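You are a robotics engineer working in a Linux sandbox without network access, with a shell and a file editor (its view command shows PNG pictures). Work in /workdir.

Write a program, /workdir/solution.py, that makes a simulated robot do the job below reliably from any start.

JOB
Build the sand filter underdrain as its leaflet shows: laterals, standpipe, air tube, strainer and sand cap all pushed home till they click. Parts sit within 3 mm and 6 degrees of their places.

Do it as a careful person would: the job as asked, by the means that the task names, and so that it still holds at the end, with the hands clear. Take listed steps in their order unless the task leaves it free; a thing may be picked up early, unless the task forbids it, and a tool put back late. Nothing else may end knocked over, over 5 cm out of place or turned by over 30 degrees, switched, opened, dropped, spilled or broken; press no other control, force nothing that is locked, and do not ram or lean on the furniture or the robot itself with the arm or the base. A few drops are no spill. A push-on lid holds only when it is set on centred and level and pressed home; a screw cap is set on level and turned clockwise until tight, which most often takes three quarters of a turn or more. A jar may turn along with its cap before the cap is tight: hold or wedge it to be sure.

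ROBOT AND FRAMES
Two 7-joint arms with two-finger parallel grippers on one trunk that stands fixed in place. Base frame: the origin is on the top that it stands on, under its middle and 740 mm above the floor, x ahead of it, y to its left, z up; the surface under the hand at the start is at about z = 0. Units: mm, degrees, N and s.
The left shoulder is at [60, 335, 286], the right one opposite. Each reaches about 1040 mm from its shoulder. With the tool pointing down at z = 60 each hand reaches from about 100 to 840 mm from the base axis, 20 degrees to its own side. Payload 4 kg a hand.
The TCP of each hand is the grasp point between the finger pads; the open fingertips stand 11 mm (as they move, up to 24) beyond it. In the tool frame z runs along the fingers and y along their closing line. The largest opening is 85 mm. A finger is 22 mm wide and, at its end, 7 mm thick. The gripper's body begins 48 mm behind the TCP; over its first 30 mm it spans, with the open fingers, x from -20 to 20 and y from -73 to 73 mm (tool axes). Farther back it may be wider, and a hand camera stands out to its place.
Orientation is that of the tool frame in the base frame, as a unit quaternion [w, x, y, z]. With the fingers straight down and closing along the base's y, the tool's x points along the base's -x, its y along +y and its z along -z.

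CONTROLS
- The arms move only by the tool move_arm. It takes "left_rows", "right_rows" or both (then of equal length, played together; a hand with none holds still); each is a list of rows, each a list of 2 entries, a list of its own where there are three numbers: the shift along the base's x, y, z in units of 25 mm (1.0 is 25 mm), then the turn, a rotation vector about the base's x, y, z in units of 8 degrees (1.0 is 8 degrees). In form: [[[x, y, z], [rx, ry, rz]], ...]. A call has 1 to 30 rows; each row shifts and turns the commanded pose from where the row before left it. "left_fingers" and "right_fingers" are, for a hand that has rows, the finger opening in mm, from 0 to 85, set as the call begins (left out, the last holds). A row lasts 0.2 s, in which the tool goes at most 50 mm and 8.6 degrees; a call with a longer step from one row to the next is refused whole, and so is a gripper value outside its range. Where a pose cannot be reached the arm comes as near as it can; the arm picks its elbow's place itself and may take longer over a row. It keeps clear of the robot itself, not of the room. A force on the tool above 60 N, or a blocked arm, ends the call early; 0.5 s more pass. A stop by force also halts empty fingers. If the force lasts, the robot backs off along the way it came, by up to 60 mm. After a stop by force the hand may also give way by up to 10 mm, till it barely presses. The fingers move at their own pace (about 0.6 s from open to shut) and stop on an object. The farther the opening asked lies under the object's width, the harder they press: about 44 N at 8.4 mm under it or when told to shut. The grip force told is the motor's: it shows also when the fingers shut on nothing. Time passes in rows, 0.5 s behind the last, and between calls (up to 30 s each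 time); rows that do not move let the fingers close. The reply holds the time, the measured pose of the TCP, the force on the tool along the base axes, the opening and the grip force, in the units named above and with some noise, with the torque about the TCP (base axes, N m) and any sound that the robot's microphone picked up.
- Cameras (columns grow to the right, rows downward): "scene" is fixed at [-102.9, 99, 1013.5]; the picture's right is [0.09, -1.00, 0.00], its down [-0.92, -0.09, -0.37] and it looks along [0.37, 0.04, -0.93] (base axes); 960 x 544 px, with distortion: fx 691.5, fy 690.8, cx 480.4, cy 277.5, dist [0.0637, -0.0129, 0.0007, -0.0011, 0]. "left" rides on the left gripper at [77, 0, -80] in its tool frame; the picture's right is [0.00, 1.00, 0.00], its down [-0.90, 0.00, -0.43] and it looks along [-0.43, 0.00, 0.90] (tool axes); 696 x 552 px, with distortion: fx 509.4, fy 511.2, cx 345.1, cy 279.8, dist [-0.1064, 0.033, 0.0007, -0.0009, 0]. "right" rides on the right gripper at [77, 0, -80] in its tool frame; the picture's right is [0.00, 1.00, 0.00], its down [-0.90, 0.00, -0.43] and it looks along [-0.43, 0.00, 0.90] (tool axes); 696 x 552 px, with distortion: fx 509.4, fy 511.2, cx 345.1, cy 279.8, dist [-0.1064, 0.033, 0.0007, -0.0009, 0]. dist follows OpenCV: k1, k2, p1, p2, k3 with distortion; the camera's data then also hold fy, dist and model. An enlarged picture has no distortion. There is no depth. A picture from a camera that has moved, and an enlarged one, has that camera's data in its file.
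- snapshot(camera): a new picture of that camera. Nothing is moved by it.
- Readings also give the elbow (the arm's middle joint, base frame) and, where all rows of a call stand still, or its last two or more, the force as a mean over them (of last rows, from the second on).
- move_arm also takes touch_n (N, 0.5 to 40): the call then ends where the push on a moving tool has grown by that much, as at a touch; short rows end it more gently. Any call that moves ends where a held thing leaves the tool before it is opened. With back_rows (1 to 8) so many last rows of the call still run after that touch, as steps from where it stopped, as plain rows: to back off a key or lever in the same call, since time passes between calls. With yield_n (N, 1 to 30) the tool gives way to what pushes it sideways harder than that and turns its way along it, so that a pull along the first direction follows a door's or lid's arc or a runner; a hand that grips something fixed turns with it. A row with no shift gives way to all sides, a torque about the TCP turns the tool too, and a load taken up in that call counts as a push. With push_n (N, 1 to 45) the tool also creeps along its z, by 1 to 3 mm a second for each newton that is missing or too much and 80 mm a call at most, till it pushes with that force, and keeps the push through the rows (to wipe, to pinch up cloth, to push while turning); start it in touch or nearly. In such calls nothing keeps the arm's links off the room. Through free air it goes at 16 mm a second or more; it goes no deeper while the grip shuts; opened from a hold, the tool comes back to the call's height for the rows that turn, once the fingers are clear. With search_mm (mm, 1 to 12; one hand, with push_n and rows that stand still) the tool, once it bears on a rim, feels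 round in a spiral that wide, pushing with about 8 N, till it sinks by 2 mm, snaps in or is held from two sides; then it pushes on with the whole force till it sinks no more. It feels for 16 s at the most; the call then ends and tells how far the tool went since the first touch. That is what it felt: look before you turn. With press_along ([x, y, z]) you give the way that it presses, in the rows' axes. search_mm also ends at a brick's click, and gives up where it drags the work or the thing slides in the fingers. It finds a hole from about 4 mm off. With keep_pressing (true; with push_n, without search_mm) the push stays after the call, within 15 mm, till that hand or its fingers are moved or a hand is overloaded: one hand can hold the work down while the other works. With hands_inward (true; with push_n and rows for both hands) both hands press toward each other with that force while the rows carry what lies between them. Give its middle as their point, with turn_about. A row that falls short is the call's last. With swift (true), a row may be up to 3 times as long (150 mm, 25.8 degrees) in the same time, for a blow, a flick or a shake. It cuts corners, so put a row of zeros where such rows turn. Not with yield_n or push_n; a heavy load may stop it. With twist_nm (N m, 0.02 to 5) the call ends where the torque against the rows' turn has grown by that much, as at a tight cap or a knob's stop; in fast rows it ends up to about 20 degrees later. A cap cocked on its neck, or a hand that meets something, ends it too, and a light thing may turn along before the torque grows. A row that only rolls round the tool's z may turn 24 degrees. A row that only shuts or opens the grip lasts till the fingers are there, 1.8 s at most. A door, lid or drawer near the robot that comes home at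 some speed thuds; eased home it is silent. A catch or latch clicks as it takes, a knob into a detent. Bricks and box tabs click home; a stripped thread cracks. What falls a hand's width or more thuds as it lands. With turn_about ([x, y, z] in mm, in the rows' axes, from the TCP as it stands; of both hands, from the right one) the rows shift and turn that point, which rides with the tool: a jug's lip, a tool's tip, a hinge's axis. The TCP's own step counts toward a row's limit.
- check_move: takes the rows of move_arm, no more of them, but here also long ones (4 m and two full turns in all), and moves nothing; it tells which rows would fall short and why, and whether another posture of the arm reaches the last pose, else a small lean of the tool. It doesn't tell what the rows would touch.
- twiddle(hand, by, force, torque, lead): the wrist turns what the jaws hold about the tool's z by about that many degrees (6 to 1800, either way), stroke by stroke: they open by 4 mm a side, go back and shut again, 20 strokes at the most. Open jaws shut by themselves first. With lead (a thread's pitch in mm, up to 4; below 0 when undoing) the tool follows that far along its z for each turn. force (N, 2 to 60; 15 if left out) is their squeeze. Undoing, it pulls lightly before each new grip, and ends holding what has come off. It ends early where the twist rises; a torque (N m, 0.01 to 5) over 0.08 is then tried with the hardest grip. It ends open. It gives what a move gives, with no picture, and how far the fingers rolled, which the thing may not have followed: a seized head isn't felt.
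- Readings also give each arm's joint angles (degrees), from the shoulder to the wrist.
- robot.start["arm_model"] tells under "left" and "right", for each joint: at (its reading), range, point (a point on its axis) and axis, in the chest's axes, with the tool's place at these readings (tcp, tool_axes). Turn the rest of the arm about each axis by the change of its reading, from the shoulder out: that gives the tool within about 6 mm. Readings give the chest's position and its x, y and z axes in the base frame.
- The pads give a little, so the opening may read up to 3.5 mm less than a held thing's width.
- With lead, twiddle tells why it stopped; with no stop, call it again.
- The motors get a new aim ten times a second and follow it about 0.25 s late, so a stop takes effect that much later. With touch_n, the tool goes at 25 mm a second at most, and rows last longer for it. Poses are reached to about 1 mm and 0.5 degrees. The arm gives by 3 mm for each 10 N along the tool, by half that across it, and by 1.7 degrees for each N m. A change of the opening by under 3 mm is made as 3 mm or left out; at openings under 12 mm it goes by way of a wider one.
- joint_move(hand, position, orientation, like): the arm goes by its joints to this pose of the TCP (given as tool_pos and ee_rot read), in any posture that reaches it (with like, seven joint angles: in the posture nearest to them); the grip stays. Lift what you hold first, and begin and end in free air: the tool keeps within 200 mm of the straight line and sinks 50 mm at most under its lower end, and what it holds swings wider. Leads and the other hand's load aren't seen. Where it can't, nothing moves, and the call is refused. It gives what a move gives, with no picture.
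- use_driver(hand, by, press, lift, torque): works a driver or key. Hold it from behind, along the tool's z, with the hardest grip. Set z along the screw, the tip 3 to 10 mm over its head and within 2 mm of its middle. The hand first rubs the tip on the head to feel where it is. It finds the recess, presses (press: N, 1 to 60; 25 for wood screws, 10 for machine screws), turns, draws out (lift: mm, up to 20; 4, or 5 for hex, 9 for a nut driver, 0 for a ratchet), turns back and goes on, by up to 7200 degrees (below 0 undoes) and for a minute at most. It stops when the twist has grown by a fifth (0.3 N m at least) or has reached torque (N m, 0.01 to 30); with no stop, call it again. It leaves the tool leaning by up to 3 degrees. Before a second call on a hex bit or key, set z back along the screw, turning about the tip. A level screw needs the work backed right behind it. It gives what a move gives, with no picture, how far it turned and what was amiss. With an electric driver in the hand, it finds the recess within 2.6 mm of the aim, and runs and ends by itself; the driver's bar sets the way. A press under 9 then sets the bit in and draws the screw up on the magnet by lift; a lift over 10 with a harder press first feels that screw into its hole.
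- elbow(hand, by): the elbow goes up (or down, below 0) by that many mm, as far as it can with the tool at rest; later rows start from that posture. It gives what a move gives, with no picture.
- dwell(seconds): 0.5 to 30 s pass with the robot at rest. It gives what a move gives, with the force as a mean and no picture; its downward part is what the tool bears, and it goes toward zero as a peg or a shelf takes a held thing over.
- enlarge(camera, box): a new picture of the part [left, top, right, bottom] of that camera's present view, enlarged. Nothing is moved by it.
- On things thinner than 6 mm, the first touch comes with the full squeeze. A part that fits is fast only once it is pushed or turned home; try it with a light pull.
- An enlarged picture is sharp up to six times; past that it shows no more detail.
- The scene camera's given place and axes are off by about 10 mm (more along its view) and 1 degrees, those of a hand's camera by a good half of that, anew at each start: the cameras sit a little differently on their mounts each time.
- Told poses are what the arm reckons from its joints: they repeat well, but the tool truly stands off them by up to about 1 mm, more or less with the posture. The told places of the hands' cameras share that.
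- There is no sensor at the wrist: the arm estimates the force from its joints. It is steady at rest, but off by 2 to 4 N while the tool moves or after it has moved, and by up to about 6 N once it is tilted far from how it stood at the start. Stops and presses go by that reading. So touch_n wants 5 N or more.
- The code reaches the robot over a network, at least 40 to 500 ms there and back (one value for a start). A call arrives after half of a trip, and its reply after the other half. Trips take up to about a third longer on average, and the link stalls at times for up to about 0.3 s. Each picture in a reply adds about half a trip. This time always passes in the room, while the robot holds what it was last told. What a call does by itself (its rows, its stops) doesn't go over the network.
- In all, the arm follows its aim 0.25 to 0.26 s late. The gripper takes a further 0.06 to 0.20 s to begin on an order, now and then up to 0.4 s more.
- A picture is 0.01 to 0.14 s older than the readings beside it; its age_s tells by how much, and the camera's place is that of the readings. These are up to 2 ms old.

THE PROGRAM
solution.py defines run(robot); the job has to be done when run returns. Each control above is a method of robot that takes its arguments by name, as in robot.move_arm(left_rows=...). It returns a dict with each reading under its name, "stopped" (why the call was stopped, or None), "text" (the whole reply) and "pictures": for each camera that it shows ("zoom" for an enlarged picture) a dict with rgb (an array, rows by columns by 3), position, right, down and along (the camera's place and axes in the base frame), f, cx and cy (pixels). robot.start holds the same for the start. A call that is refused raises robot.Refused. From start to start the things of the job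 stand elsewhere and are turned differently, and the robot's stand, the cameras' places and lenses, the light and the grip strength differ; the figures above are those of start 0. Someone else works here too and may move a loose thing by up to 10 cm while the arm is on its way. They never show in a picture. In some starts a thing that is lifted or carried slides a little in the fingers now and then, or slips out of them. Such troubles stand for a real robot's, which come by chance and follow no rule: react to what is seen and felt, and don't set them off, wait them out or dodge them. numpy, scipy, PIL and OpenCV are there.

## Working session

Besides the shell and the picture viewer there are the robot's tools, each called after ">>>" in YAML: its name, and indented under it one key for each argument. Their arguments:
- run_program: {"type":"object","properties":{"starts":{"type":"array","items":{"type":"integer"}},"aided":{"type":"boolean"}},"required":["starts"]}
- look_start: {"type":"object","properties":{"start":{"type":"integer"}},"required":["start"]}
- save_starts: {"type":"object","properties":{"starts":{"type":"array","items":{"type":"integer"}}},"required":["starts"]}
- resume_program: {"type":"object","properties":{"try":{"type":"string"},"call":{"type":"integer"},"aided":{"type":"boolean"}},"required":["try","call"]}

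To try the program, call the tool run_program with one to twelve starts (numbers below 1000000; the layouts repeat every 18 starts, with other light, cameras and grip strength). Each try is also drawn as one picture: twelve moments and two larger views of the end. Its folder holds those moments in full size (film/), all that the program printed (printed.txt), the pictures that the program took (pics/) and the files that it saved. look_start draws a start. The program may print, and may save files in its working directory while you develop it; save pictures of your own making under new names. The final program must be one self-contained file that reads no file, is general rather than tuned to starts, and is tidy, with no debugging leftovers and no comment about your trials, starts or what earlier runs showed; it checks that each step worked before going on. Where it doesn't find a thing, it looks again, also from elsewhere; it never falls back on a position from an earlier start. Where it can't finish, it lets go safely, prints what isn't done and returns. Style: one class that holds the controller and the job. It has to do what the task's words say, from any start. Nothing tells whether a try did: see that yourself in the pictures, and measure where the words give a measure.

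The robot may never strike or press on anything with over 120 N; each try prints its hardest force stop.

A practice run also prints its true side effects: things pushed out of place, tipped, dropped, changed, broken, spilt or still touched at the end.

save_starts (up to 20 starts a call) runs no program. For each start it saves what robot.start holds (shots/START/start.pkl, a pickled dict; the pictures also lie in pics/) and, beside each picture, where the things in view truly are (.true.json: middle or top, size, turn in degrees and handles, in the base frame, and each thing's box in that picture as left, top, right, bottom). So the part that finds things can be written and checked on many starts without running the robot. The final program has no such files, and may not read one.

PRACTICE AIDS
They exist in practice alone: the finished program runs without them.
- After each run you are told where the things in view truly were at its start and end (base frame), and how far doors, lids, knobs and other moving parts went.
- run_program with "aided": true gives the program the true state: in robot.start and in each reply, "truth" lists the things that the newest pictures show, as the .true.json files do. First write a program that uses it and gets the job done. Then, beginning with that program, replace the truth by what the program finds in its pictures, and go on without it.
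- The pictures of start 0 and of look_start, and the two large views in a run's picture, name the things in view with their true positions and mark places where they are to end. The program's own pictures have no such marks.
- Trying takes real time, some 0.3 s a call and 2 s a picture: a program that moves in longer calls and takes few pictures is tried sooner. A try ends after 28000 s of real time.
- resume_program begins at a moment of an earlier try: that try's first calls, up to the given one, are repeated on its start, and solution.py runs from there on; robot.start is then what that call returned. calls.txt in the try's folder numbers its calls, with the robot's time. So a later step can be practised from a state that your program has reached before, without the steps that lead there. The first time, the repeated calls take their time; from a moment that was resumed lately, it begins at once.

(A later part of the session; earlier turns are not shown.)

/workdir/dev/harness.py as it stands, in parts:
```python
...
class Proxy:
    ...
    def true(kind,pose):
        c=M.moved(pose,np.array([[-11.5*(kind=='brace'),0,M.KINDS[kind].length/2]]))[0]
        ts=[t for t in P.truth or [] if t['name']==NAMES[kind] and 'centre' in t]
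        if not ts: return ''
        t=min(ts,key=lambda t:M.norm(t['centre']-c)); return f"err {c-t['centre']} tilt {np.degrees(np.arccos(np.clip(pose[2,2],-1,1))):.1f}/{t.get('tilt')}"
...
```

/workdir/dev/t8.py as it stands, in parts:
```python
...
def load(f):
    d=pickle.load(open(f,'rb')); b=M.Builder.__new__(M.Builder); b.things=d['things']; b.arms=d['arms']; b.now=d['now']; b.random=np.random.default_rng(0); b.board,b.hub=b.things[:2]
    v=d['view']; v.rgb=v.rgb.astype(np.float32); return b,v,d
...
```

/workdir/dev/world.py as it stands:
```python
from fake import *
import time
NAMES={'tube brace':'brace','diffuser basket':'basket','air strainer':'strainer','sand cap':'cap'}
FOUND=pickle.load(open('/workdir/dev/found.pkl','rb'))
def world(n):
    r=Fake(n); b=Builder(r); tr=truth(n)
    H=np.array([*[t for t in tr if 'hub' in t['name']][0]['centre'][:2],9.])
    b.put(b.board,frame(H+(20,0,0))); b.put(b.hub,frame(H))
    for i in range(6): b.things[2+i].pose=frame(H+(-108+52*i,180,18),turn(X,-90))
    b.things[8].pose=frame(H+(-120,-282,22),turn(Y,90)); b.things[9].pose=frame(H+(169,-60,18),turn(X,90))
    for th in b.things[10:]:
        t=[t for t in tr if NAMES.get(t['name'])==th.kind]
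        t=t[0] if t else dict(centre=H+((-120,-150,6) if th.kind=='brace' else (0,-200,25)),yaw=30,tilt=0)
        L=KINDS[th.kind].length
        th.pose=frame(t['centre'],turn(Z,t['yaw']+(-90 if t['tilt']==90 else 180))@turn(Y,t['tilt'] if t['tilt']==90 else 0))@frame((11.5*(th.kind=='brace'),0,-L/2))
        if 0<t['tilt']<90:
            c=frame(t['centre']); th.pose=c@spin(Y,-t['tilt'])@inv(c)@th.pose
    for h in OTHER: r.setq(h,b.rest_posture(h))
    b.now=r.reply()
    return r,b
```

```bash
cd /workdir; cat src/60_job.py
```

```text
    # ------------------------------------------------------------------ handling parts

    def force(self, hand):
        return np.array(self.now[hand + "_force"], float)

    def check_load(self, hand):
        thing = self.arms[hand].load
        if self.now[hand + "_width"] < KINDS[thing.kind].width - 4.5:
            self.set_fingers(hand, KINDS[thing.kind].width + self.play)
            self.arms[hand].load, thing.grip, thing.last = None, None, self.tool(hand) @ thing.grip
            raise Trouble(f"the {thing.kind} is not in the fingers")

    def ease_to(self, hand, goal):
        """Goes to a pose among the things, ready to stop at a touch, and settles on it."""
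        stopped = self.slide(hand, goal, pace=5, touch_n=10)
        if stopped:
            raise Trouble(f"the {hand} hand was {stopped}")
        self.command("dwell", seconds=0.5)
        if norm(between(self.tool(hand), goal)) > 0.4:
            self.slide(hand, goal)

    def take_turn(self, way, width):
        """Clears the other arm away and brings a hand to where a way begins."""
        self.hand = way.hand
        self.rest(OTHER[way.hand])
        self.set_fingers(way.hand, width)
        self.travel(way.hand, way.posture)

    def grasp(self, thing, way):
        """Looks at a part from close by, grips it and lifts it."""
        hand, shape = way.hand, KINDS[thing.kind]
        self.take_turn(way, shape.width + self.play)
        view = self.close_up(self.snapshot(hand), thing.kind, thing.pose, 14)
        fit = self.settle(view, thing, [way.pose], 0.7)
        if not fit or fit.share < 0.5:
            thing.pose = None
            raise Trouble(f"the {thing.kind} is not where it was")
        self.put(thing, fit.pose)
        self.slide(hand, fit.pose @ way.grip @ frame(-35 * Z))
        self.ease_to(hand, fit.pose @ way.grip)
        self.set_fingers(hand, shape.width - 10)
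        self.arms[hand].load, thing.grip, thing.pose = thing, inv(self.tool(hand)) @ fit.pose, None
        self.check_load(hand)
        if self.now[hand + "_width"] > shape.width + 2:
            self.let_go(hand)
            raise Trouble(f"the {thing.kind} sits askew in the fingers")
        if self.in_socket(hand):
            self.ease_to(hand, frame(20 * fit.pose[:3, 2] * (1, 1, 0)) @ self.tool(hand))
        self.slide(hand, frame(50 * Z) @ self.tool(hand), pace=10)
        self.check_load(hand)

    def in_socket(self, hand):
        """Whether the tip of a lateral in the hand is inside the hub."""
        thing = self.arms[hand].load
        tip = (self.tool(hand) @ thing.grip)[None, :3, 3]
        gap = distance(self.solids_of("hub", self.hub.pose), tip, 5)[0]
        return thing.kind == "lateral" and gap < 3

    def let_go(self, hand):
        """Opens the fingers and draws them back."""
        thing = self.arms[hand].load
        self.set_fingers(hand, KINDS[thing.kind].width + self.play)
        self.put(thing, self.tool(hand) @ thing.grip)
        self.arms[hand].load = thing.grip = None
        self.slide(hand, self.tool(hand) @ frame(-40 * Z), pace=8)

    def measure_grip(self, hand, view):
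        """Finds how the part sits in the fingers now: turned between the pads, or slid as well.

        A picture hardly tells how far off a thin part is, so that is taken to slide only endwise.
        """
        self.check_load(hand)
        thing, tool = self.arms[hand].load, self.tool(hand)
        shape, place = KINDS[thing.kind], inv(thing.grip)[2, 3]
        lean = np.degrees(np.arctan2(thing.grip[0, 2], thing.grip[2, 2]))
        pads = tool @ frame(moved(thing.grip, place * Z[None])[0], turn(Y, lean))
        focus = (0, place + 15) if shape.length > 60 else None
        narrow, wide = (1.5, 0.7, 1.5, 0.5, 3, 0.5), (5, 1, 5, 1.5, 7, 1.5)
        slides = (0, -12, 12, -24, 24, -36, 36) if focus else (0, -6, 6)
        guesses = [(0, 0, narrow)] + list(product(slides, (0, -14, 14, -28, 28), [wide]))
        if shape.thin:
            endwise = 0.1, 0.7, 2, 0.3, 0.1, 0.3
            focus, guesses = (0, 15), product(sorted(range(-35, 36, 5), key=abs), [0], [endwise])
        best, to_beat = None, 0.4
        for k, (slid, turned, spread) in enumerate(guesses):
            handicap = 0.05 * (k > 0) + 0.002 * (abs(slid) + abs(turned))
            if to_beat + handicap < 0.85:
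                guess = pads @ spin(Y, turned) @ inv(pads) @ tool @ thing.grip @ frame(slid * Z)
                fit = self.fit(view, shape, guess, spread, pads, (), focus)
                if fit and self.sureness(shape, fit) - handicap > to_beat:
                    best, to_beat = fit, self.sureness(shape, fit) - handicap
        if not best:
            raise Trouble(f"the {thing.kind} is not to be made out in the fingers")
        thing.grip = inv(tool) @ best.pose

    @staticmethod
    def sureness(shape, fit):
        """How well a held part is fitted; a long one's sides would fit wherever it had slid."""
        tip = fit.hits[fit.points[:, 2] < 10]
        return (fit.share + tip.sum() / max(len(tip), 15)) / 2 if shape.length > 60 else fit.share

    def measure_seat(self, kind, view):
        """Finds where the hub, or the top of the pipe and the tube, stand before this camera."""
        high = KINDS[kind].seats[0][2, 3] > 100
        shape = self.assembly(["standpipe", "air tube"] if high else ["hub"])
        solids, load = self.neighbours(self.board), self.arms[view.hand].load
        if load:
            solids += self.solids_of(kind, self.tool(view.hand) @ load.grip)
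        for scale in (1, 3):
            spread = np.multiply((1.5, 1.5, 1, 0.2, 0.2, 1), scale)
            fit = self.fit(view, shape, self.hub.pose, spread, solids=solids,
                           focus=(220, 300) if high else None)
            if fit and fit.share > 0.5:
                return self.put(self.hub, fit.pose)

    def line_up(self, hand, seat, nudge):
        """Lines the held part up just short of its seat; gives the tool's pose at home."""
        thing, home = self.arms[hand].load, self.hub.pose @ seat
        if thing.kind != "brace":
            across = unit(np.cross((self.tool(hand) @ thing.grip)[:3, 1], home[:3, 2]))
            home[:3, :2] = np.c_[across, np.cross(home[:3, 2], across)]
        home = home @ frame((*nudge[:2], 0), turn(Z, nudge[2]))
        self.ease_to(hand, home @ frame((KINDS[thing.kind].depth + HOVER) * Z) @ inv(thing.grip))
        return home @ inv(thing.grip)

    def drive(self, hand, home, axis, depth, limit):
        """Goes along an axis to the tool's pose at home, in short steps, pushing up to a limit.

        The held part's tip is kept on the axis till it is in its seat. The arm yields askew to
        a push, so each step then undoes that drift. A level push is firm only while the other
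        hand holds the hub. Ends with the arm relaxed, and tells how far short of home it has
        stayed and how hard it has pushed.
        """
        start, unloaded, load = self.tool(hand), self.force(hand), self.arms[hand].load
        tip = load.grip[:, 3] if load else (0, 0, 0, 1)
        catch = KINDS[load.kind].catch if load else CATCH_ZONE
        limit = min(limit, self.strength(hand, self.joints(hand)[None], axis[None])[0])
        ordered, line, self.clicked = np.zeros(6), home, False
        for _ in range(40):
            pose, push = self.tool(hand), (self.force(hand) - unloaded) @ axis
            short = (pose - home)[:3, 3] @ axis
            backed = axis[2] > 0.5 or self.force(OTHER[hand])[2] > HOLDING_PUSH / 2
            allowed = limit if backed and short < catch else JAM
            if self.clicked or push > allowed or short < -OVERRUN:
                break
            if push < 5 and short < depth - 2:
                line = pose
            step = between(pose, line) if push > 5 else np.r_[(line - pose)[:3] @ tip, 0, 0, 0]
            pace = 8 if 14 < short < depth - 16 else 1.5 if push > limit - 8 else 2.5
            step[:3] -= axis * (step[:3] @ axis + pace)
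            ordered += step
            if self.rows(hand, [step / 2] * 2):
                return short, push
        self.rows(hand, [(between(start, self.tool(hand)) - ordered) / 4] * 4)
        return short, push

    def hold_hub(self, hand, hold):
        """Presses the hub down with the fingertips, and the board with it.

        The arm yields askew, which would take them off the ring; each step undoes that.
        """
        self.set_fingers(hand, RIM_WIDTH)
        self.travel(hand, hold.posture)
        self.ease_to(hand, frame(3 * Z) @ hold.tool)
        unloaded, hold.ordered = self.force(hand), np.zeros(6)
        for _ in range(20):
            force, step = self.force(hand) - unloaded, between(self.tool(hand), hold.tool)
            if force[2] > HOLDING_PUSH - 2 or norm(step[:3]) > OVERRUN:
                break
            step[:2] += GIVE / 2 * force[:2]
            step[2] = -min(2, GIVE * (HOLDING_PUSH - force[2]))
            hold.ordered = np.zeros(6) if self.rows(hand, [step / 2] * 2) else hold.ordered + step

    def release_hub(self, hand, hold):
        self.rows(hand, [-hold.ordered / 4] * 4)
        self.withdraw(hand)

    def withdraw(self, hand):
        self.slide(hand, frame(50 * Z) @ self.tool(hand), pace=8)

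    def insert(self, hand, seat):
        """Slides the held part into its seat; after a miss it looks again and tries beside it."""
        thing = self.arms[hand].load
        shape = KINDS[thing.kind]
        for nudge in [None] + NUDGES:
            view = self.snapshot(hand)
            self.measure_grip(hand, view)
            self.measure_seat(thing.kind, view)
            home, axis = self.line_up(hand, seat, nudge or NUDGES[0]), (self.hub.pose @ seat)[:3, 2]
            if not nudge:
                continue
            limit = HARDEST_PUSH if shape.clicks else JAM
            short, _ = self.drive(hand, home, axis, shape.depth, limit)
            if self.clicked:
                return
            self.check_load(hand)
            if short < shape.catch and not shape.thin:
                return
            self.slide(hand, frame((shape.depth + HOVER - short) * axis) @ self.tool(hand), pace=5)
            late = shape.depth - 1.5 - short    # where it met the rim tells how far off the tip is
            if shape.thin and 2.5 < abs(late) < 8:
                ray = (thing.grip - self.arms[hand].mount)[:3, 3]
                thing.grip = frame(ray * late / (ray @ thing.grip[:3, 2])) @ thing.grip
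        raise Trouble(f"the {thing.kind} does not go in")

    def fit_part(self, thing):
        """Takes a part to its seat and pushes it in as far as the grip allows."""
        shape, backed = KINDS[thing.kind], thing.kind == "lateral"
        goals, way = self.fitting_poses(thing), self.way_to_fit(thing)
        if self.setbacks in (3, 5):
            return self.relocate(thing)
        if not way:
            return self.relocate(self.culprit(thing) if thing.moves or not len(goals) else thing)
        hand = way.hand
        self.grasp(thing, way)
        way = self.choose([self.givings(hand, thing, goals, way.grip[None], True)], backed)
        if not way:
            raise Trouble(f"the {thing.kind} cannot be brought to its seat")
        self.travel(hand, way.posture)
        if way.hold:
            self.hold_hub(OTHER[hand], way.hold)
        seat = min(self.free_seats(thing.kind),
                   key=lambda seat: norm((self.hub.pose @ seat - way.pose)[:3, 3]))
        self.insert(hand, seat)
        self.let_go(hand)
        thing.seat, thing.pose = seat, self.hub.pose @ seat
        thing.home = self.clicked or not shape.clicks
        if way.hold:
            self.release_hub(OTHER[hand], way.hold)

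    def press(self, thing):
        """Pushes a part that is in its seat with the fingertips till it clicks."""
        backed = thing.kind == "lateral"
        way = self.choose([self.pushings(hand, thing) for hand in OTHER], backed)
        if not way or backed and not way.hold:
            raise Trouble(f"the {thing.kind} cannot be reached to press it home")
        hand, contact = way.hand, inv(self.hub.pose) @ way.pose @ way.grip
        self.take_turn(way, KINDS[thing.kind].push_width)
        if way.hold:
            self.hold_hub(OTHER[hand], way.hold)
        self.measure_seat(thing.kind, self.snapshot(hand))
        home, axis = self.hub.pose @ contact, thing.pose[:3, 2]
        behind_it = frame((CATCH_ZONE + HOVER) * axis) @ home
        self.ease_to(hand, behind_it)
        short, push = self.drive(hand, home, axis, 0, HARDEST_PUSH)
        self.slide(hand, behind_it, pace=5)
        thing.home, thing.presses = self.clicked, thing.presses + 1
        self.withdraw(hand)
        if way.hold:
            self.release_hub(OTHER[hand], way.hold)
        if not thing.home and (push < JAM or short > CATCH_ZONE):
            thing.seat, thing.pose, thing.presses = None, None, 0
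            raise Trouble(f"the {thing.kind} is not in its seat")

    def relocate(self, thing):
        """Moves a part to a better place, or else a neighbour that may be in its way."""
        def away(other):
            solids = self.solids_of(thing.kind, thing.pose)
            return self.clearance(other.kind, other.pose[None], solids, 99)[0]

        near = [other for other in sorted(self.loose(thing), key=away) if away(other) < 70]
        movable = [thing] * (thing.moves < 10) + [part for part in near[:2] if part.moves < 2]
        means = (self.park, self.shove) if self.setbacks < 4 else (self.shove, self.park)
        for move, part in product(means, movable):
            if move(part):
                part.moves += 1
                return
        raise Trouble(f"the {thing.kind} cannot be reached")

    def park(self, thing):
        """Sets a part down in a free place on the board; tells whether there was a way to."""
        for self.play in FINGER_PLAY:
            goals, penalties = self.parking_poses(thing)
            starts = self.same_poses(thing.kind, thing.pose)
            way = self.choose([self.carries(hand, thing, starts, goals, False, penalties)
                               for hand in OTHER])
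            if way:
                self.grasp(thing, way)
                self.put_down(way.hand, goals, penalties)
                return True
        return False

    def shove(self, thing):
        """Pushes a part out into the open with a fingertip; tells whether there was a way to."""
        footholds = [(self.footholds(thing, width), width) for width in (0, 60)]
        for shift, (tools, width) in product(self.free_shifts(thing), footholds):
            way = self.choose([self.shovings(hand, thing, tools, width, shift) for hand in OTHER])
            if way:
                self.take_turn(way, width)
                self.slide(way.hand, way.pose @ frame(-30 * Z))
                self.ease_to(way.hand, way.pose)
                self.slide(way.hand, frame(shift) @ way.pose, pace=4, touch_n=10)
                self.slide(way.hand, self.tool(way.hand) @ frame(-40 * Z), pace=8)
                thing.pose, thing.last = None, frame(shift) @ thing.pose
                return True
        return False

    def put_down(self, hand, goals, penalties):
        thing = self.arms[hand].load
        for above in (0, 2, 6, 15):    # the fingertips may stand out under the part
            ways = self.givings(hand, thing, frame(above * Z) @ goals, inv(thing.grip)[None], False)
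            ways.cost += penalties[ways.goal]
            way = self.choose([ways])
            if way:
                break
        else:
            raise Trouble(f"there is no place to put the {thing.kind} down")
        self.travel(hand, way.posture)
        with suppress(Trouble):
            self.measure_grip(hand, self.snapshot(hand))
        if not self.arms[hand].load:
            return
        goal = frame(-above * Z) @ way.pose @ inv(thing.grip)
        if not self.slide(hand, frame(6 * Z) @ goal, pace=5, touch_n=8):
            self.slide(hand, frame(0.5 * Z) @ goal, pace=2, touch_n=6)
        self.check_load(hand)
        self.let_go(hand)

    # ------------------------------------------------------------------ the job

    def pending(self):
        """The parts that are not home, but for those that no pressing has made click."""
        return [thing for thing in self.parts if not thing.home and thing.presses < 3]

    def next_move(self):
        """Does the next thing that the leaflet asks for, or that has to come before it."""
        self.look_over(self.hand)
        self.play = FINGER_PLAY[0]
        kind = self.pending()[0].kind
        due = [thing for thing in self.pending() if thing.kind == kind]
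        for thing in due:
            if thing.seat is not None:
                return self.press(thing)
        for thing in self.pending() if kind == "lateral" else ():
            if (thing.pose is not None and KINDS[thing.kind].length <= 50
                    and self.clearance(thing.kind, thing.pose[None], self.star(), 30)[0] < 18):
                return self.relocate(thing)
        found = [thing for thing in due if thing.pose is not None]
        if not found:
            return self.search_seats(self.hand, due[0])
        self.fit_part(min(found, key=lambda thing: (
            self.clearance(kind, thing.pose[None], self.star(), 10)[0] > 5, thing.pose[0, 3])))

    def recover(self):
        """Draws the hands back from the things, and lays down what they still hold."""
        for hand, arm in self.arms.items():
            self.command("dwell", seconds=0.5)
            if arm.load:
                with suppress(Trouble):
                    self.check_load(hand)
            if arm.load and self.in_socket(hand):
                self.let_go(hand)
            gaps = self.gaps(hand, self.joints(hand)[None], self.carried_balls(hand), self.solids())
            if gaps.min() < 20:
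                back = Z if arm.load else unit(0.3 * Z - self.tool(hand)[:3, 2])
                self.slide(hand, frame(40 * back) @ self.tool(hand), pace=8)
        for hand, arm in self.arms.items():
            if arm.load:
                goals, penalties = self.parking_poses(arm.load)
                former = self.same_poses(arm.load.kind, arm.load.last)
                former = former[self.clearance(arm.load.kind, former, self.star(), 5) > 0]
                self.rest(OTHER[hand])
                self.put_down(hand, np.r_[goals, former], np.r_[penalties, np.zeros(len(former))])

    def unload(self):
        """The last resort: lowers what a hand holds till it touches something, and lets go."""
        for hand, arm in self.arms.items():
            if arm.load:
                tool = self.tool(hand)
                self.slide(hand, frame(-tool[2, 3] * Z) @ tool, pace=5, touch_n=6)
                self.let_go(hand)

    def attempt(self, step, *arguments):
        """Does a step, or after a setback gets ready for another; tells whether it was done."""
        actions = [lambda: step(*arguments), self.recover, self.recover, self.recover, self.unload]
        for action in actions:
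            self.chosen = None
            try:
                action()
                return action is actions[0]
            except (Trouble, ValueError, self.robot.Refused) as trouble:
                print("Setback:", trouble)
                self.shunned += filter(None, [self.chosen])
        return False

    def build(self):
        if all(any(self.attempt(self.get_bearings, hand) for _ in range(3)) for hand in OTHER):
            for _ in range(60):
                if not self.pending() or self.setbacks == 6:
                    break
                if self.attempt(self.next_move):
                    self.setbacks, self.shunned = 0, []
                else:
                    self.setbacks += 1
        for hand in OTHER:
            self.attempt(self.rest, hand)
        undone = [thing.kind for thing in self.parts if not thing.home]
        print("Not home: " + ", ".join(undone) if undone else "The underdrain is built.")


def run(robot):
    Builder(robot).build()
```

```bash
cd /workdir; ls runs | tail -8; ls runs/037_start507 runs/037_start507/dbg | head -60; cat dev/p6.py; cat dev/mc.py
```

```text
035_start3
036_start3
037_start500
037_start502
037_start503
037_start507
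037_start511
037_start516
runs/037_start507:
calls.txt
dbg
film
film.png
log.txt
moves.txt
pics
printed.txt
solution.py

runs/037_start507/dbg:
0009_settle_board.jpg
0009_settle_hub.jpg
0048_track.jpg
0049_settle_lateral.jpg
0050_settle_lateral.jpg
0051_settle_lateral.jpg
0052_settle_lateral.jpg
0053_settle_lateral.jpg
0054_settle_lateral.jpg
0055_settle_standpipe.jpg
0056_settle_airtube.jpg
0057_settle_brace.jpg
0058_settle_basket.jpg
0059_settle_strainer.jpg
0060_settle_cap.jpg
0072_settle_brace.jpg
0081.pkl
0091_settle_lateral.jpg
0092_settle_lateral.jpg
0093_settle_lateral.jpg
0094_settle_lateral.jpg
0094_track.jpg
0106_settle_strainer.jpg
0114.pkl
0123_settle_lateral.jpg
0124_settle_lateral.jpg
0124_track.jpg
0136_settle_lateral.jpg
0156_settle_lateral.jpg
0157_settle_lateral.jpg
0158_settle_lateral.jpg
0159_settle_lateral.jpg
0159_track.jpg
0160_settle_lateral.jpg
0171_settle_lateral.jpg
0182.pkl
0182_align.jpg
0187.pkl
0187_align.jpg
0209_track.jpg
0235_align.jpg
0264_track.jpg
0276_settle_lateral.jpg
0297_settle_lateral.jpg
0298_settle_lateral.jpg
0299_settle_lateral.jpg
0300_settle_lateral.jpg
0300_track.jpg
from world import *
import sys
def state(f,n):
    r,b=world(n); st=pickle.load(open(f,'rb'))['b']; b.__dict__.update(st)
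    for t in b.things:
        t.moves=getattr(t,'moves',getattr(t,'parkings',0))
        if t.seat is not None and t.kind!='hub': t.seat=min(M.KINDS[t.kind].seats,key=lambda s:np.abs(s-t.seat).sum())
    return r,b
def why(b,th,grips,play=14):
    sh=KINDS[th.kind]; pen,G=b.tool_poses(grips,sh.width); starts=b.same_poses(th.kind,th.pose); balls=hand_balls(sh.width,play); S=b.solids(th)
    for g in G:
        T=starts@g; T=T[(np.abs(T[:,2,1])<.75)&(T[:,2,2]<.1)]
        if not len(T): continue
        P=np.stack([T@frame(-70*Z),T@frame(-30*Z),T,frame(50*Z)@T],1)
        gaps=distance(S,moved(P,balls[:,:3]),balls[:,3]+20)-balls[:,3]; m=gaps.min((1,2)); k=m.argmax(); st,bl=np.unravel_index(gaps[k].argmin(),gaps[k].shape)
        j=np.argmin([distance([s],moved(P[k,st],balls[bl,:3][None]),100)[0] for s in S])
        o=f'best {m[k]:5.1f} n{(m>.5).sum()} stage{st} ball{balls[bl].round()} s{j}'
        for h in OTHER:
            i,q=b.postures(h,T[m>.5]) if (m>.5).any() else ([],[])
            o+=f' {h[0]}{len(q)}:'+(f'{b.gaps(h,q,balls[balls[:,3]>20],S,b.rest_posture(OTHER[h])).min(1).max():4.0f}' if len(q) else '    ')
            o+=f'/{len(b.stations(h,P,balls,S,b.rest_posture(OTHER[h]))[0])}'
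        print(T[k,:3,2].round(1),T[k,:3,0].round(1),o)
if __name__=='__main__':
    r,b=state('../runs/020_start4/dbg/state_0148.pkl',4); th=b.things[-1]; print(th.pose); sh=KINDS['cap']
    why(b,th,[*sh.grips,*sh.turning_grips])
    r,b=state('../runs/020_start5/dbg/state_0072.pkl',5); th=b.things[-4]; print(th.pose); sh=KINDS['brace']
    why(b,th,[*sh.grips,*sh.turning_grips])
"""random drops against the planner: mc.py first last"""
from world import *
import sys,copy,time,os
def rig(r,b,log):
    def grasp(thing,way):
        b.take_turn(way,KINDS[thing.kind].width+b.play); thing.last=way.pose
        b.slide(way.hand,way.pose@way.grip); b.set_fingers(way.hand,KINDS[thing.kind].width)
        b.arms[way.hand].load,thing.grip,thing.pose=thing,inv(way.grip),None; b.slide(way.hand,frame(50*Z)@b.tool(way.hand))
        log.append(f"{thing.kind[:5]}:{way.hand[0]}{np.degrees(np.arcsin(np.clip(-way.grip[2,2],-1,1))):.0f}@{way.grip[2,3]:.0f}"+'T'*(b.play<10))
    def drive(hand,home,axis,depth,limit):
        b.slide(hand,home); b.clicked=True; log[-1]+='>fit'; return 0,50
    pd=b.put_down
    def put_down(hand,g,p):
        th=b.arms[hand].load; pd(hand,g,p); log[-1]+=">P"
    b.grasp,b.drive,b.put_down=grasp,drive,put_down
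    b.hold_hub=b.release_hub=b.measure_grip=b.measure_seat=lambda *a:None; b.snapshot=lambda h:None
    b.look_over=lambda h:(b.rest(OTHER[h]),b.aim_camera(h,np.array(VIEWPOINTS[0][0]),560,(0,20,-20),SLANTS))
    b.travel=lambda h,q:(r.setq(h,q),setattr(b,'now',r.reply()))
    if hasattr(b,'shove'):
        dg=b.shove
        def drag(th):
            p=th.pose
            if not dg(th): return False
            th.pose=th.last; log.append(f'DRAG {th.kind[:5]} {(th.pose-p)[:2,3].round().astype(int)} {b.chosen.hand[0]}{b.chosen.pose[2,0]:.1f} w{b.now[b.chosen.hand+"_width"]:.0f}'); return True
        b.shove=drag
def skin(kind):
    circle=turn(Z,np.arange(0,360,20))@X
    return np.concatenate([o*X+r*circle+z*Z for o,sec in KINDS[kind].turned for a,c in loop(sec) for r,z in np.linspace(a,c,max(2,int(norm(np.subtract(a,c))/5)))])
def gap(b,th,poses):
    S=[s for i,s in enumerate(b.solids(th))]
    return distance(S,moved(poses,skin(th.kind)),3).min(1)
def drop(b,th,g):
    sh=KINDS[th.kind]; H=b.hub.pose[:3,3]
    while 1:
        p=H+(g.uniform(-150,150),g.uniform(-170,220),0); p[2]=b.floor(p)
        pose=frame(p,turn(Z,g.uniform(0,360)))@b.resting(th.kind,g.choice(sh.rests))
        if gap(b,th,pose[None])[0]>-0.3:
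            if g.random()<0.6:
                d=unit(np.cross(Z,pose[:3,2]))*g.choice([-1,1]) if abs(pose[2,2])<.5 else turn(Z,g.uniform(0,360))@X
                path=frame(np.outer(np.arange(0,g.uniform(20,120),1.),d))@pose; bad=gap(b,th,path)<-0.3
                pose=path[bad.argmax()-1] if bad.any() else path[-1]
                m=b.middle(th.kind,pose)
                if b.floor(m)!=p[2]:
                    pose=frame((b.floor(m)-p[2])*Z)@pose
                    if gap(b,th,pose[None])[0]<-0.3: continue
            return pose,'flat'
        if sh.length>100 and g.random()<0.5:   # lowest propped pose
            mid=frame(b.middle(th.kind,pose)); ax=unit(np.cross(Z,pose[:3,2])); best=None
            for t in range(-25,26,2):
                path=frame(np.outer(np.arange(70,-1,-1.),Z))@mid@spin(ax,t)@inv(mid)@pose; bad=gap(b,th,path)<-0.3
                k=bad.argmax()-1
                if k>0 and (best is None or k>best[0]): best=k,path[k]
            if best: return best[1],'prop'
def scene(seed):
    g=np.random.default_rng(seed); n=int(g.integers(18)); r,b=world(n)
    k=int(g.choice([1,2,3,4,5,5,6,7,8,9,10,11])); seats=list(g.permutation(6))
    lat=list(g.permutation(6)); order=[b.parts[i] for i in lat]+b.parts[6:]
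    for i,t in enumerate(order[:k]):
        t.seat=KINDS[t.kind].seats[seats[i] if i<6 else 0]; t.pose=b.hub.pose@t.seat; t.home=True
    for t in b.parts[8:]:
        if t.seat is None and b.clearance(t.kind,t.pose[None],b.star(),30)[0]<18:
            P,c=b.parking_poses(t); t.pose=P[c.argmin()]
    th=order[k]; th.pose,how=drop(b,th,g); th.last=th.pose
    return r,b,th,f'{seed} L{n} k{k} {th.kind} {how} {(b.middle(th.kind,th.pose)-b.hub.pose[:3,3]).round().astype(int)} {th.pose[:3,2].round(1)}'
def trial(seed):
    r,b,th,name=scene(seed); log=[]; rig(r,b,log); t0=time.time(); M.print=lambda *a:log.append('!'+str(a[-1]).replace('the ',''))
    b.recover=lambda:[setattr(a,'load',None) for a in b.arms.values()]
    bad=0
    for _ in range(14):
        if th.home or bad==BAD: break
        if b.attempt(b.next_move): b.setbacks,b.shunned,bad=0,[],0
        else: b.setbacks+=1; bad+=1
    print('OK  ' if th.home else 'FAIL',name,f'{time.time()-t0:.0f}s',' '.join(log),flush=True)
BAD=int(os.environ.get('BAD',1))
if __name__=='__main__':
    a=sys.argv[1:]
    for s in (range(int(a[1]),int(a[2])) if a[0]=='r' else map(int,a)): trial(s)
```

```bash
cd /workdir; cat dev/harness.py; cat dev/build.sh dev/res.sh; cat dev/judge.py; ls shots | head -30; python3 -c "
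import json;d=json.load(open('shots/3/pics/000_scene.true.json')) if False else None"; ls shots/3 shots/3/pics
```

```text
"""practice wrapper: logging, overlays, state dumps"""
import sys,os,time,pickle,traceback,json
sys.path.insert(0,'/workdir/dev')
import numpy as np, cv2
np.set_printoptions(precision=1,suppress=True,linewidth=200)
class Proxy:
    def __init__(s,robot,log): s.r=robot; s.n=0; s.start=robot.start; s.Refused=robot.Refused; s.log=log; s.truth={}; s.t=0; s.last=None
    def __getattr__(s,name):
        f=getattr(s.r,name)
        def call(**k):
            s.n+=1
            try: rep=f(**k)
            except s.r.Refused as e: s.log(f'  REFUSED {name} {e}'); raise
            s.t=rep.get('time_s',s.t); s.last=rep
            if rep.get('stopped'): s.log('  STOP',name,rep['stopped'].split(';')[0][:130],'at',np.array(rep[(k.get('hand') or ('left' if 'left_rows' in k else 'right'))+'_tool_pos']))
            if rep.get('heard') and rep['heard']!='snap': s.log('  HEARD',rep['heard'])
            for key in rep:
                if 'reach' in key or 'short' in key: s.log('  NOTE',key,str(rep[key])[:120])
            if rep.get('truth') and 'pictures' in rep and rep['pictures']: s.truth=rep['truth']
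            return rep
        return call
NAMES={'brace':'tube brace','basket':'diffuser basket','strainer':'air strainer','cap':'sand cap','lateral':'slotted lateral','standpipe':'grey standpipe','air tube':'air tube','hub':'underdrain hub'}
def go(robot,M,resume=None,setup=None,body=None):
    out=open('log.txt','w')
    def log(*a): print(f'{P.n:4d} {P.t:6.1f}',*a,file=out,flush=True)
    P=Proxy(robot,log); B=M.Builder
    M.print=lambda *a:isinstance(a[-1],ValueError) and log('BUG',traceback.format_exc())
    if resume:
        st=pickle.load(open(resume,'rb')); b=B.__new__(B); b.__dict__.update(st['b']); b.robot=P; P.n=st['n']
        for t in b.things:
            t.moves=getattr(t,'moves',getattr(t,'parkings',0))
            if t.seat is not None and t.kind!='hub': t.seat=min(M.KINDS[t.kind].seats,key=lambda s:np.abs(s-t.seat).sum())
        b.command('dwell',seconds=0.5); b.shunned=[x for x in b.shunned if not isinstance(x,tuple)]
        for h,a in b.arms.items(): a.trail=getattr(a,'trail',[b.joints(h)])
        b.room=M.STAND+[(b.board.pose@l,z) for l,z in M.SURROUNDINGS]
    else: b=B(P)
    os.makedirs('dbg',exist_ok=True); fits=[]
    def short(v):
        if isinstance(v,np.ndarray): return str(v[:3,3]) if v.shape==(4,4) else str(v) if v.size<8 else '..'
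        if isinstance(v,M.Record): return getattr(v,'kind',None) or (f'{v.hand} cost {v.cost:.0f} lean {np.degrees(np.arcsin(np.clip(-v.grip[2,2],-1,1))):.0f} q{v.posture.round().astype(int)}' if hasattr(v,'cost') and np.ndim(v.grip)==2 else 'R')
        if isinstance(v,(float,np.floating)): return f'{v:.1f}'
        return str(v)[:30]
    def wrap(name,after=None,before=True):
        f=getattr(b,name)
        def g(*a,**k):
            if before: log(name,*map(short,a))
            r=f(*a,**k)
            if after: after(r,*a)
            return r
        setattr(b,name,g)
    def true(kind,pose):
        c=M.moved(pose,np.array([[-11.5*(kind=='brace'),0,M.KINDS[kind].length/2]]))[0]
        ts=[t for t in P.truth or [] if t['name']==NAMES[kind] and 'centre' in t]
        if not ts: return ''
        t=min(ts,key=lambda t:M.norm(t['centre']-c)); return f"err {c-t['centre']} tilt {np.degrees(np.arccos(np.clip(pose[2,2],-1,1))):.1f}/{t.get('tilt')}"
    def overlay(tag):
        if not fits: return
        v=fits[-1].view; img=np.ascontiguousarray(v.rgb[:,:,::-1].astype(np.uint8))
        for f in fits:
            if f.view is not v: continue
            for p,k in zip(b.project(v,M.moved(f.pose,f.points)),f.weights/max(f.weights.max(),1e-9)): cv2.circle(img,tuple(np.rint(p*16).astype(int)),14,(0,255,0) if k>0.3 else (0,0,255),-1,cv2.LINE_AA,4)
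        cv2.putText(img,f'{P.n} {tag}',(5,20),0,0.6,(0,255,255),2); cv2.imwrite(f'dbg/{P.n:04d}_{tag}.jpg',img); fits.clear()
    wrap('fit',lambda r,*a:r and fits.append(r),False)
    def settled(r,view,thing,*a):
        fits.clear()
        if r: fits.append(r); log('  settle',thing.kind,f'{r.share:.2f} {r.shown:.2f}',r.pose[:3,3],r.pose[:3,2].round(2),true(thing.kind,r.pose) if thing.kind in NAMES else ''); overlay('settle_'+thing.kind.replace(' ',''))
    wrap('settle',settled,False)
    wrap('snapshot',lambda r,*a:fits.clear(),False)
    wrap('track',lambda r,v:(log('  track',' '.join(f'{f.share:.2f}' for f in fits),'hub',b.hub.pose is not None and b.hub.pose[:3,3],'lost',[t.kind for t in b.things if t.pose is None]),overlay('track')),False)
    views=[]
    mg=b.measure_grip
    def measure_grip(hand,view):
        th=b.arms[hand].load; g0=th.grip.copy(); fits.clear()
        pickle.dump(dict(view=M.Record(**{**vars(view),'rgb':view.rgb.astype(np.uint8)}),tool=b.tool(hand),hand=hand,things=b.things,arms=b.arms,truth=P.truth,now={k:v for k,v in b.now.items() if k not in('pictures','truth')}),open(f'dbg/{P.n:04d}.pkl','wb'))
        try: mg(hand,view)
        finally:
            d=M.between(g0,th.grip); log('  grip',[round(float(f.share),2) for f in fits],'d',d,true(th.kind,b.tool(hand)@th.grip))
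            if sys.exc_info()[0]: overlay('gripfail')
    b.measure_grip=measure_grip
    ms=b.measure_seat
    def measure_seat(th,view):
        p0=b.hub.pose.copy(); k=len(fits); ms(th,view); z=M.frame(M.KINDS[th].seats[0][2,3]*M.Z)
        log('  seat',[round(float(f.share),2) for f in fits[k:]],'d',M.between(p0@z,b.hub.pose@z),true('hub',b.hub.pose)); overlay('align')
    b.measure_seat=measure_seat
    dr=b.drive; rows=b.rows
    def drive(hand,home,axis,depth,limit):
        tr=[]; f0=b.force(hand); load=b.arms[hand].load; tip=load.grip[:,3] if load else np.array([0,0,0,1.]); last=[0]
        def rows2(h,r,**k):
            x=rows(h,r,**k); d=(b.tool(h)-home)[:3]@tip; F=b.force(h)-f0; side=M.norm(d-axis*(d@axis))
            if F@axis>3.5 or last[0]>3.5 or abs(d@axis-depth)<2.6: tr.append(f'{d@axis:.1f}/{F@axis:.0f}({side:.1f},{M.norm(F-axis*(F@axis)):.0f})')
            last[0]=F@axis; return x
        b.rows=rows2
        try: r=dr(hand,home,axis,depth,limit)
        finally: b.rows=rows
        log('  drive',load.kind if load else 'PRESS',f'{np.degrees(np.arctan2(axis[1],axis[0]))%360:.0f}' if axis[2]<.5 else 'v',hand,'CLICK' if b.clicked else 'silent',f'end {r[0]:.1f}/{r[1]:.0f} str {b.strength(hand,b.joints(hand)[None],axis[None])[0]:.0f} :',' '.join(tr)); return r
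    b.drive=drive
    for n in ('get_bearings','fit_part','relocate','shove','park','grasp','insert','put_down','press','search_seats'): wrap(n)
    wrap('grasp',lambda r,t,w:log('  lifted w',b.now[w.hand+'_width']),False)
    rec=b.recover
    def recover():
        log('recover')
        try: rec()
        except M.Trouble as e: log('TROUBLE in recover',e); raise
    b.recover=recover
    wrap('hold_hub',lambda r,h,*a:log('  holding F',b.force(h),'at',b.tool(h)[:3,3],b.tool(h)[:3,2],'planned',a[0].tool[:3,3]),False)
    wrap('calibrate',lambda r,h,fs:log('  calib',h,r[:3,3],[round(float(f.share),2) for f in fs],true('hub',r)),False)
    mv=open('moves.txt','w'); st_=b.stride
    def stride(hand,posture,*a):
        try: return st_(hand,posture,*a)
        finally: print(P.n,f'{P.t:.1f}',hand,'want',posture.round().astype(int),'got',b.joints(hand).round().astype(int),b.tool(hand)[:3,3].round().astype(int),b.tool(hand)[:3,2],file=mv,flush=True)
    b.stride=stride
    nm=b.next_move; plain=[k for k in b.__dict__ if not callable(b.__dict__[k]) and k!='robot']
    def next_move():
        pickle.dump(dict(n=P.n,b={k:b.__dict__[k] for k in plain if k!='now'}),open(f'dbg/state_{P.n:04d}.pkl','wb')); log('==== next_move')
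        try: return nm()
        except M.Trouble as e: log('TROUBLE',e); raise
    b.next_move=next_move; b.log=log; b.P=P
    if resume: b.get_bearings=lambda h:None
    if setup: setup(b)
    t0=time.process_time()
    try: (body or B.build)(b)
    except Exception: log(traceback.format_exc()); print('CRASH',traceback.format_exc()[-150:])
    log('END cpu',round(time.process_time()-t0),'undone',[t.kind for t in b.parts if not t.home]); print('END t',P.t)
#!/bin/bash
cd /workdir; cat src/[0-9]*.py > dev/main.py; python3 -c "import sys; sys.path.insert(0,'dev'); import main" && wc -l dev/main.py
#!/bin/bash
# res.sh run call [moves]
cat > /workdir/solution.py <<X
import sys,os
sys.path.insert(0,'/workdir/dev')
import main as M, harness
M.print=lambda *a:None
def body(b):
    if not ${3:-0}: return M.Builder.build(b)
    for _ in range(${3:-0}): b.attempt(b.next_move)
def run(robot):
    harness.go(robot,M,resume='/workdir/runs/$1/dbg/state_$(printf %04d $2).pkl',body=body)
X
"""paste-free check of a try from its saved true end state, if the folder has one"""
import sys,glob,os
for d in sorted(glob.glob(f'/workdir/runs/{sys.argv[1]}_start*'),key=lambda d:int(d.split('start')[-1])):
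    print(d.split('/')[-1],open(d+'/printed.txt').read().strip().replace('\n',' | ')[:600])
0
1
10
11
12
13
14
15
16
17
2
3
4
5
6
7
8
9
shots/3:
pics
start.pkl

shots/3/pics:
000_left.json
000_left.png
000_left.true.json
000_right.json
000_right.png
000_right.true.json
000_scene.json
000_scene.png
000_scene.true.json
```

```bash
cd /workdir; tail -60 runs/037_start507/log.txt | cut -c1-220; python3 - <<E
import json
for n in (3,4,5):
    d=json.load(open(f'shots/{n}/pics/000_scene.true.json'))
    ts=d if isinstance(d,list) else d.get('things',d)
    for t in ts:
        if any(k in t['name'] for k in ('board','leaflet','mat','tray','hub')): print(n,{k:v for k,v in t.items() if k!='box'})
E
cat runs/037_start507/solution.py
```

```text
1060 1747.9   settle standpipe 0.88 0.75 [ 201.9 -215.8   30.7] [ 1.  0. -0.] err [ 0.9  0.2 -0.5] tilt 90.1/90
1066 1757.0   lifted w 31.2
1071 1772.2 insert right [ 0.  0. 46.]
1073 1773.5   grip [0.81] d [ 1.9 -0.6  1.4 -0.1 -0.5  0.1] err [ 0.6  0.3 -0.9] tilt 1.0/0
1073 1773.5   seat [] d [0. 0. 0. 0. 0. 0.] err [ 0.3 -1.2 -0. ] tilt 0.0/0
1078 1779.6   grip [0.87] d [ 0.5  0.1 -0.3 -0.   0.3  0. ] err [ 0.4  0.4 -0.9] tilt 0.6/1
1078 1779.6   seat [0.64] d [ 0.8  1.4 -0.8 -0.1 -0.  -0.1] err [ 1.1  0.2 -0.8] tilt 0.2/0
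1100 1804.8   drive standpipe v right CLICK end -0.1/24 str 53 : 24.4/-0(0.7,1) 22.4/1(0.8,1) 1.0/6(0.2,2) 1.0/11(0.6,2) 0.9/17(0.7,2) 0.7/23(0.7,3) -0.0/24(0.6,2) 0.2/-1(0.5,1)
1102 1807.9 ==== next_move
1108 1816.7   track 0.92 0.63 0.96 0.84 0.76 0.89 0.95 hub [322.3  66.2   9. ] lost []
1108 1816.7 fit_part air tube
1108 1816.7 grasp air tube right cost 159 lean 45 q[  -7   44    0  137 -110   53 -140]
1118 1833.8   settle air tube 0.95 0.73 [490.9   5.5  26.7] [ 0. -1.  0.] err [ 1.   0.5 -0.3] tilt 90.0/90
1124 1843.0   lifted w 7.5
1125 1846.0 INJECT drop air tube [528.4  40.7 244. ]
1126 1847.3   HEARD thud, thud
1128 1850.4 TROUBLE injected
1128 1850.4 recover
1131 1854.1 ==== next_move
1138 1866.3   track 0.94 0.61 0.80 0.78 0.93 0.94 hub [322.2  66.2   9. ] lost ['air tube']
1139 1866.3   settle air tube 0.81 0.54 [511.9 -39.6   4.8] [-0.  1.  0.] err [-7.4  1.4  0.9] tilt 90.0/90
1139 1866.3 fit_part air tube
1139 1866.3 relocate air tube
1139 1866.3 park air tube
1139 1866.3 shove air tube
1139 1866.3 TROUBLE the air tube cannot be reached
1139 1866.3 recover
1141 1872.3 ==== next_move
1144 1874.5   track 0.94 0.62 0.94 0.80 0.78 0.93 0.94 hub [322.3  66.2   9. ] lost []
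1144 1874.5 fit_part air tube
1144 1874.5 relocate air tube
1144 1874.5 park air tube
1144 1874.5 shove air tube
1144 1874.5 TROUBLE the air tube cannot be reached
1144 1874.5 recover
1146 1880.0 ==== next_move
1149 1882.1   track 0.94 0.62 0.94 0.83 0.76 0.93 0.93 hub [322.3  66.2   9. ] lost []
1149 1882.1 fit_part air tube
1149 1882.1 relocate air tube
1149 1882.1 park air tube
1149 1882.1 shove air tube
1149 1882.1 TROUBLE the air tube cannot be reached
1149 1882.1 recover
1151 1887.2 ==== next_move
1154 1889.4   track 0.94 0.61 0.94 0.83 0.79 0.92 0.92 hub [322.2  66.2   9. ] lost []
1154 1889.4 fit_part air tube
1154 1889.4 relocate air tube
1154 1889.4 shove air tube
1154 1889.4 park air tube
1154 1889.4 TROUBLE the air tube cannot be reached
1154 1889.4 recover
1156 1894.5 ==== next_move
1159 1896.7   track 0.94 0.61 0.93 0.83 0.78 0.93 0.92 hub [322.2  66.2   9. ] lost []
1159 1896.7 fit_part air tube
1159 1896.7 relocate air tube
1159 1896.7 shove air tube
1159 1896.7 park air tube
1159 1896.7 TROUBLE the air tube cannot be reached
1159 1896.7 recover
1166 1912.5 END cpu 145 undone ['air tube', 'brace', 'basket', 'strainer', 'cap']
3 {'name': 'underdrain hub', 'centre': [320.0, 60.0, 44.0], 'size': [88.0, 102.0, 70.0], 'yaw': -90.0, 'tilt': 0, 'foot_top_z': [9.0, 79.0]}
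3 {'name': 'vacuum head leaflet', 'centre': [619.0, 390.0, 133.0], 'size': [420.0, 193.0, 265.0], 'yaw': -90.0, 'tilt': 0, 'foot_top_z': [0.0, 265.0]}
3 {'name': 'underdrain board', 'centre': [340.0, 60.0, 14.0], 'size': [620.0, 330.0, 27.0], 'yaw': -90.0, 'tilt': 0, 'foot_top_z': [0.0, 27.0]}
3 {'name': 'underdrain leaflet', 'centre': [619.0, -40.0, 133.0], 'size': [420.0, 193.0, 265.0], 'yaw': -90.0, 'tilt': 0, 'foot_top_z': [0.0, 265.0]}
4 {'name': 'vacuum head leaflet', 'centre': [569.0, 440.0, 133.0], 'size': [420.0, 193.0, 265.0], 'yaw': -90.0, 'tilt': 0, 'foot_top_z': [0.0, 265.0]}
4 {'name': 'underdrain leaflet', 'centre': [569.0, 10.0, 133.0], 'size': [420.0, 193.0, 265.0], 'yaw': -90.0, 'tilt': 0, 'foot_top_z': [0.0, 265.0]}
4 {'name': 'underdrain hub', 'centre': [270.0, 110.0, 44.0], 'size': [88.0, 102.0, 70.0], 'yaw': -90.0, 'tilt': 0, 'foot_top_z': [9.0, 79.0]}
5 {'name': 'vacuum head leaflet', 'centre': [569.0, 390.0, 133.0], 'size': [420.0, 193.0, 265.0], 'yaw': -90.0, 'tilt': 0, 'foot_top_z': [0.0, 265.0]}
5 {'name': 'underdrain leaflet', 'centre': [569.0, -40.0, 133.0], 'size': [420.0, 193.0, 265.0], 'yaw': -90.0, 'tilt': 0, 'foot_top_z': [0.0, 265.0]}
5 {'name': 'underdrain hub', 'centre': [270.0, 60.0, 44.0], 'size': [88.0, 102.0, 70.0], 'yaw': -90.0, 'tilt': 0, 'foot_top_z': [9.0, 79.0]}
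import sys,os
sys.path.insert(0,'/workdir/dev')
import main as M, harness, numpy as np
M.print=lambda *a:None
CHANCE={'lateral':0.35,'standpipe':0.6,'air tube':0.7,'brace':0.7,'basket':0.6,'strainer':0.7,'cap':0.7}
def setup(b):
    g=np.random.default_rng(int(abs(np.sum(b.now['pictures']['scene']['position']))*1000)); done=set(); st=b.stride; tr=b.travel; plan={}
    def travel(hand,goal):
        th=b.arms[hand].load; plan.clear()
        if th is not None and id(th) not in done and th.kind==b.pending()[0].kind:
            done.add(id(th))
            if g.random()<CHANCE[th.kind]: plan.update(goal=goal,at=g.random()*np.abs(goal-b.joints(hand)).max())
        return tr(hand,goal)
    def stride(hand,posture,*a):
        if plan and np.abs(plan['goal']-posture).max()<=plan['at']:
            plan.clear(); q=b.joints(hand); st(hand,q+(posture-q)*g.uniform(0.1,1)); th=b.arms[hand].load; w=M.KINDS[th.kind].width
            b.log('INJECT drop',th.kind,b.tool(hand)[:3,3]); b.set_fingers(hand,w+25); b.command('dwell',seconds=1); b.set_fingers(hand,w-10)
            raise M.Trouble('injected')
        return st(hand,posture,*a)
    b.travel,b.stride=travel,stride
def run(robot):
    harness.go(robot,M,setup=setup)
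```

```bash
cd /workdir; for d in runs/0{2[0-9],3[0-7]}_start*; do f=$d/log.txt; [ -f $f ] || f=$d/printed.txt; n=$(grep -c "INJECT" $f); echo "$(basename $d) inj=$n $(tail -1 $d/calls.txt | cut -c1-18) :: $(grep -h -E 'TROUBLE|Setback' $f | grep -v injected | sed -E 's/.*(TROUBLE|Setback:) (the )?//' | cut -c1-42 | sort | uniq -c | tr -s ' ' | tr '\n' ';')"; done | cut -c1-230
```

```text
020_start0 inj=0 1055 1545.3 s join :: 
020_start1 inj=0 1020 1586.4 s join :: 
020_start2 inj=0 969 1364.6 s joint :: 
020_start4 inj=0 203 298.2 s joint_ ::  6 cap cannot be reached;
020_start5 inj=0 118 152.5 s joint_ ::  6 brace cannot be reached;
020_start7 inj=0 1064 1608.2 s join :: 
021_start2 inj=0 890 1286.8 s joint ::  1 left arm finds no free way;
022_start112 inj=0 997 1535.3 s joint ::  1 lateral is not where it was;
022_start113 inj=0 941 1474.5 s joint :: 
022_start114 inj=0 954 1324.8 s joint ::  1 lateral is not where it was;
022_start116 inj=0 965 1493.2 s joint :: 
022_start117 inj=0 622 920.2 s enlarg ::  2 right arm was stopped on its way: stopped ; 1 strainer is not in the fingers; 1 there is no place to put the strainer down;
022_start118 inj=0 883 1343.2 s joint ::  1 lateral is not where it was;
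022_start119 inj=0 958 1503.4 s joint ::  1 left arm was stopped on its way: stopped (;
022_start120 inj=0 975 1777.1 s joint :: 
022_start121 inj=0 904 1433.1 s joint ::  1 basket is not where it was;
022_start122 inj=0 1048 1568.7 s dwel ::  1 air tube does not go in; 1 board with the hub is not to be seen; 3 in recover the left arm finds no free way; 1 left arm finds no free way;
022_start125 inj=0 921 1276.2 s joint :: 
022_start3 inj=0 1381 2094.2 s join ::  1 lateral is not in its seat; 1 lateral is not in the fingers; 6 lateral is not to be seen; 1 lateral is not where it was; 1 right hand was stopped in row 9 (right han;
023_start117 inj=0 593 896.8 s dwell ::  1 lateral is not where it was;
024_start0 inj=0 87 168.8 s snapsho :: 
025_start3 inj=0 479 804.8 s snapsh :: 
026_start3 inj=0 691 1168.2 s move_ :: 
027_start3 inj=0 694 1202.7 s move_ :: 
028_start207 inj=0 955 1786.0 s joint :: 
029_start216 inj=0 1233 2034.3 s join ::  3 in recover there is no place to put the br; 1 lateral is not in the fingers; 1 left hand was stopped in row 1 (right hand; 1 right arm was stopped on its way: stopped ; 1 there is no pla
029_start217 inj=0 976 1445.6 s joint ::  1 basket is not where it was;
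029_start218 inj=0 1039 1807.4 s join ::  1 lateral is not in its seat;
029_start219 inj=0 890 1396.4 s joint :: 
029_start220 inj=0 1004 1506.5 s join ::  1 brace is not in the fingers;
029_start223 inj=0 944 1622.4 s joint :: 
029_start224 inj=0 937 1687.2 s joint :: 
029_start225 inj=0 945 1405.2 s joint :: 
029_start228 inj=0 983 1461.3 s joint :: 
029_start230 inj=0 945 1524.0 s joint :: 
029_start231 inj=0 1852 3083.2 s join ::  1 lateral is not where it was; 1 left hand was stopped in row 6 (left hand); 1 left hand was stopped in row 8 (right hand;
029_start232 inj=0 1026 1521.5 s join ::  1 cap is not in the fingers;
031_start232 inj=0 606 896.8 s move_a :: 
032_start231 inj=0 1037 1663.2 s join ::  1 cap is not in the fingers;
033_start303 inj=0 968 1634.9 s joint :: 
033_start306 inj=0 1075 1613.2 s join ::  1 lateral is not in the fingers;
033_start307 inj=0 1020 1453.8 s join :: 
033_start308 inj=0 1280 1737.8 s join ::  1 brace does not go in;
033_start310 inj=0 1133 1628.3 s join ::  1 air tube is not in the fingers; 1 air tube is not to be made out in the fing;
033_start311 inj=0 1061 1821.5 s join ::  1 brace is not in the fingers;
033_start312 inj=0 1020 1901.3 s join ::  2 lateral is not in the fingers;
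033_start314 inj=0 1030 1724.2 s join :: 
033_start315 inj=0 1051 1702.5 s join ::  1 brace is not in the fingers; 1 strainer is not where it was;
033_start316 inj=0 978 1391.3 s joint :: 
033_start317 inj=0 978 1331.7 s joint :: 
033_start319 inj=0 1085 1660.8 s join ::  1 lateral is not to be made out in the finge; 1 lateral is not where it was;
034_start308 inj=0 1007 1436.9 s join ::  1 standpipe is not in the fingers;
034_start310 inj=0 737 1103.3 s joint ::  1 lateral is not to be made out in the finge; 5 lateral sits askew in the fingers;
034_start319 inj=0 625 1023.3 s joint ::  1 in recover the left arm was stopped on its; 6 lateral cannot be reached; 1 lateral is not to be made out in the finge; 2 left arm was stopped on its way: stopped (;
035_start3 inj=0 277 545.2 s enlarg :: 
036_start3 inj=0 247 452.5 s enlarg :: 
037_start500 inj=7 1365 1937.1 s join ::  1 lateral is not in the fingers; 1 strainer is not in the fingers;
037_start502 inj=9 1634 2533.3 s join ::  1 lateral is not in the fingers; 1 left hand was stopped in row 6 (left hand); 1 right arm was stopped on its way: stopped ; 1 right hand was stopped in row 7 (right han;
037_start503 inj=6 1449 2089.7 s join ::  1 air tube does not go in;
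037_start507 inj=6 1166 1912.5 s join ::  5 air tube cannot be reached;
037_start511 inj=5 1261 2026.2 s join :: 
037_start516 inj=6 1454 2199.7 s join ::  1 lateral is not where it was;
```

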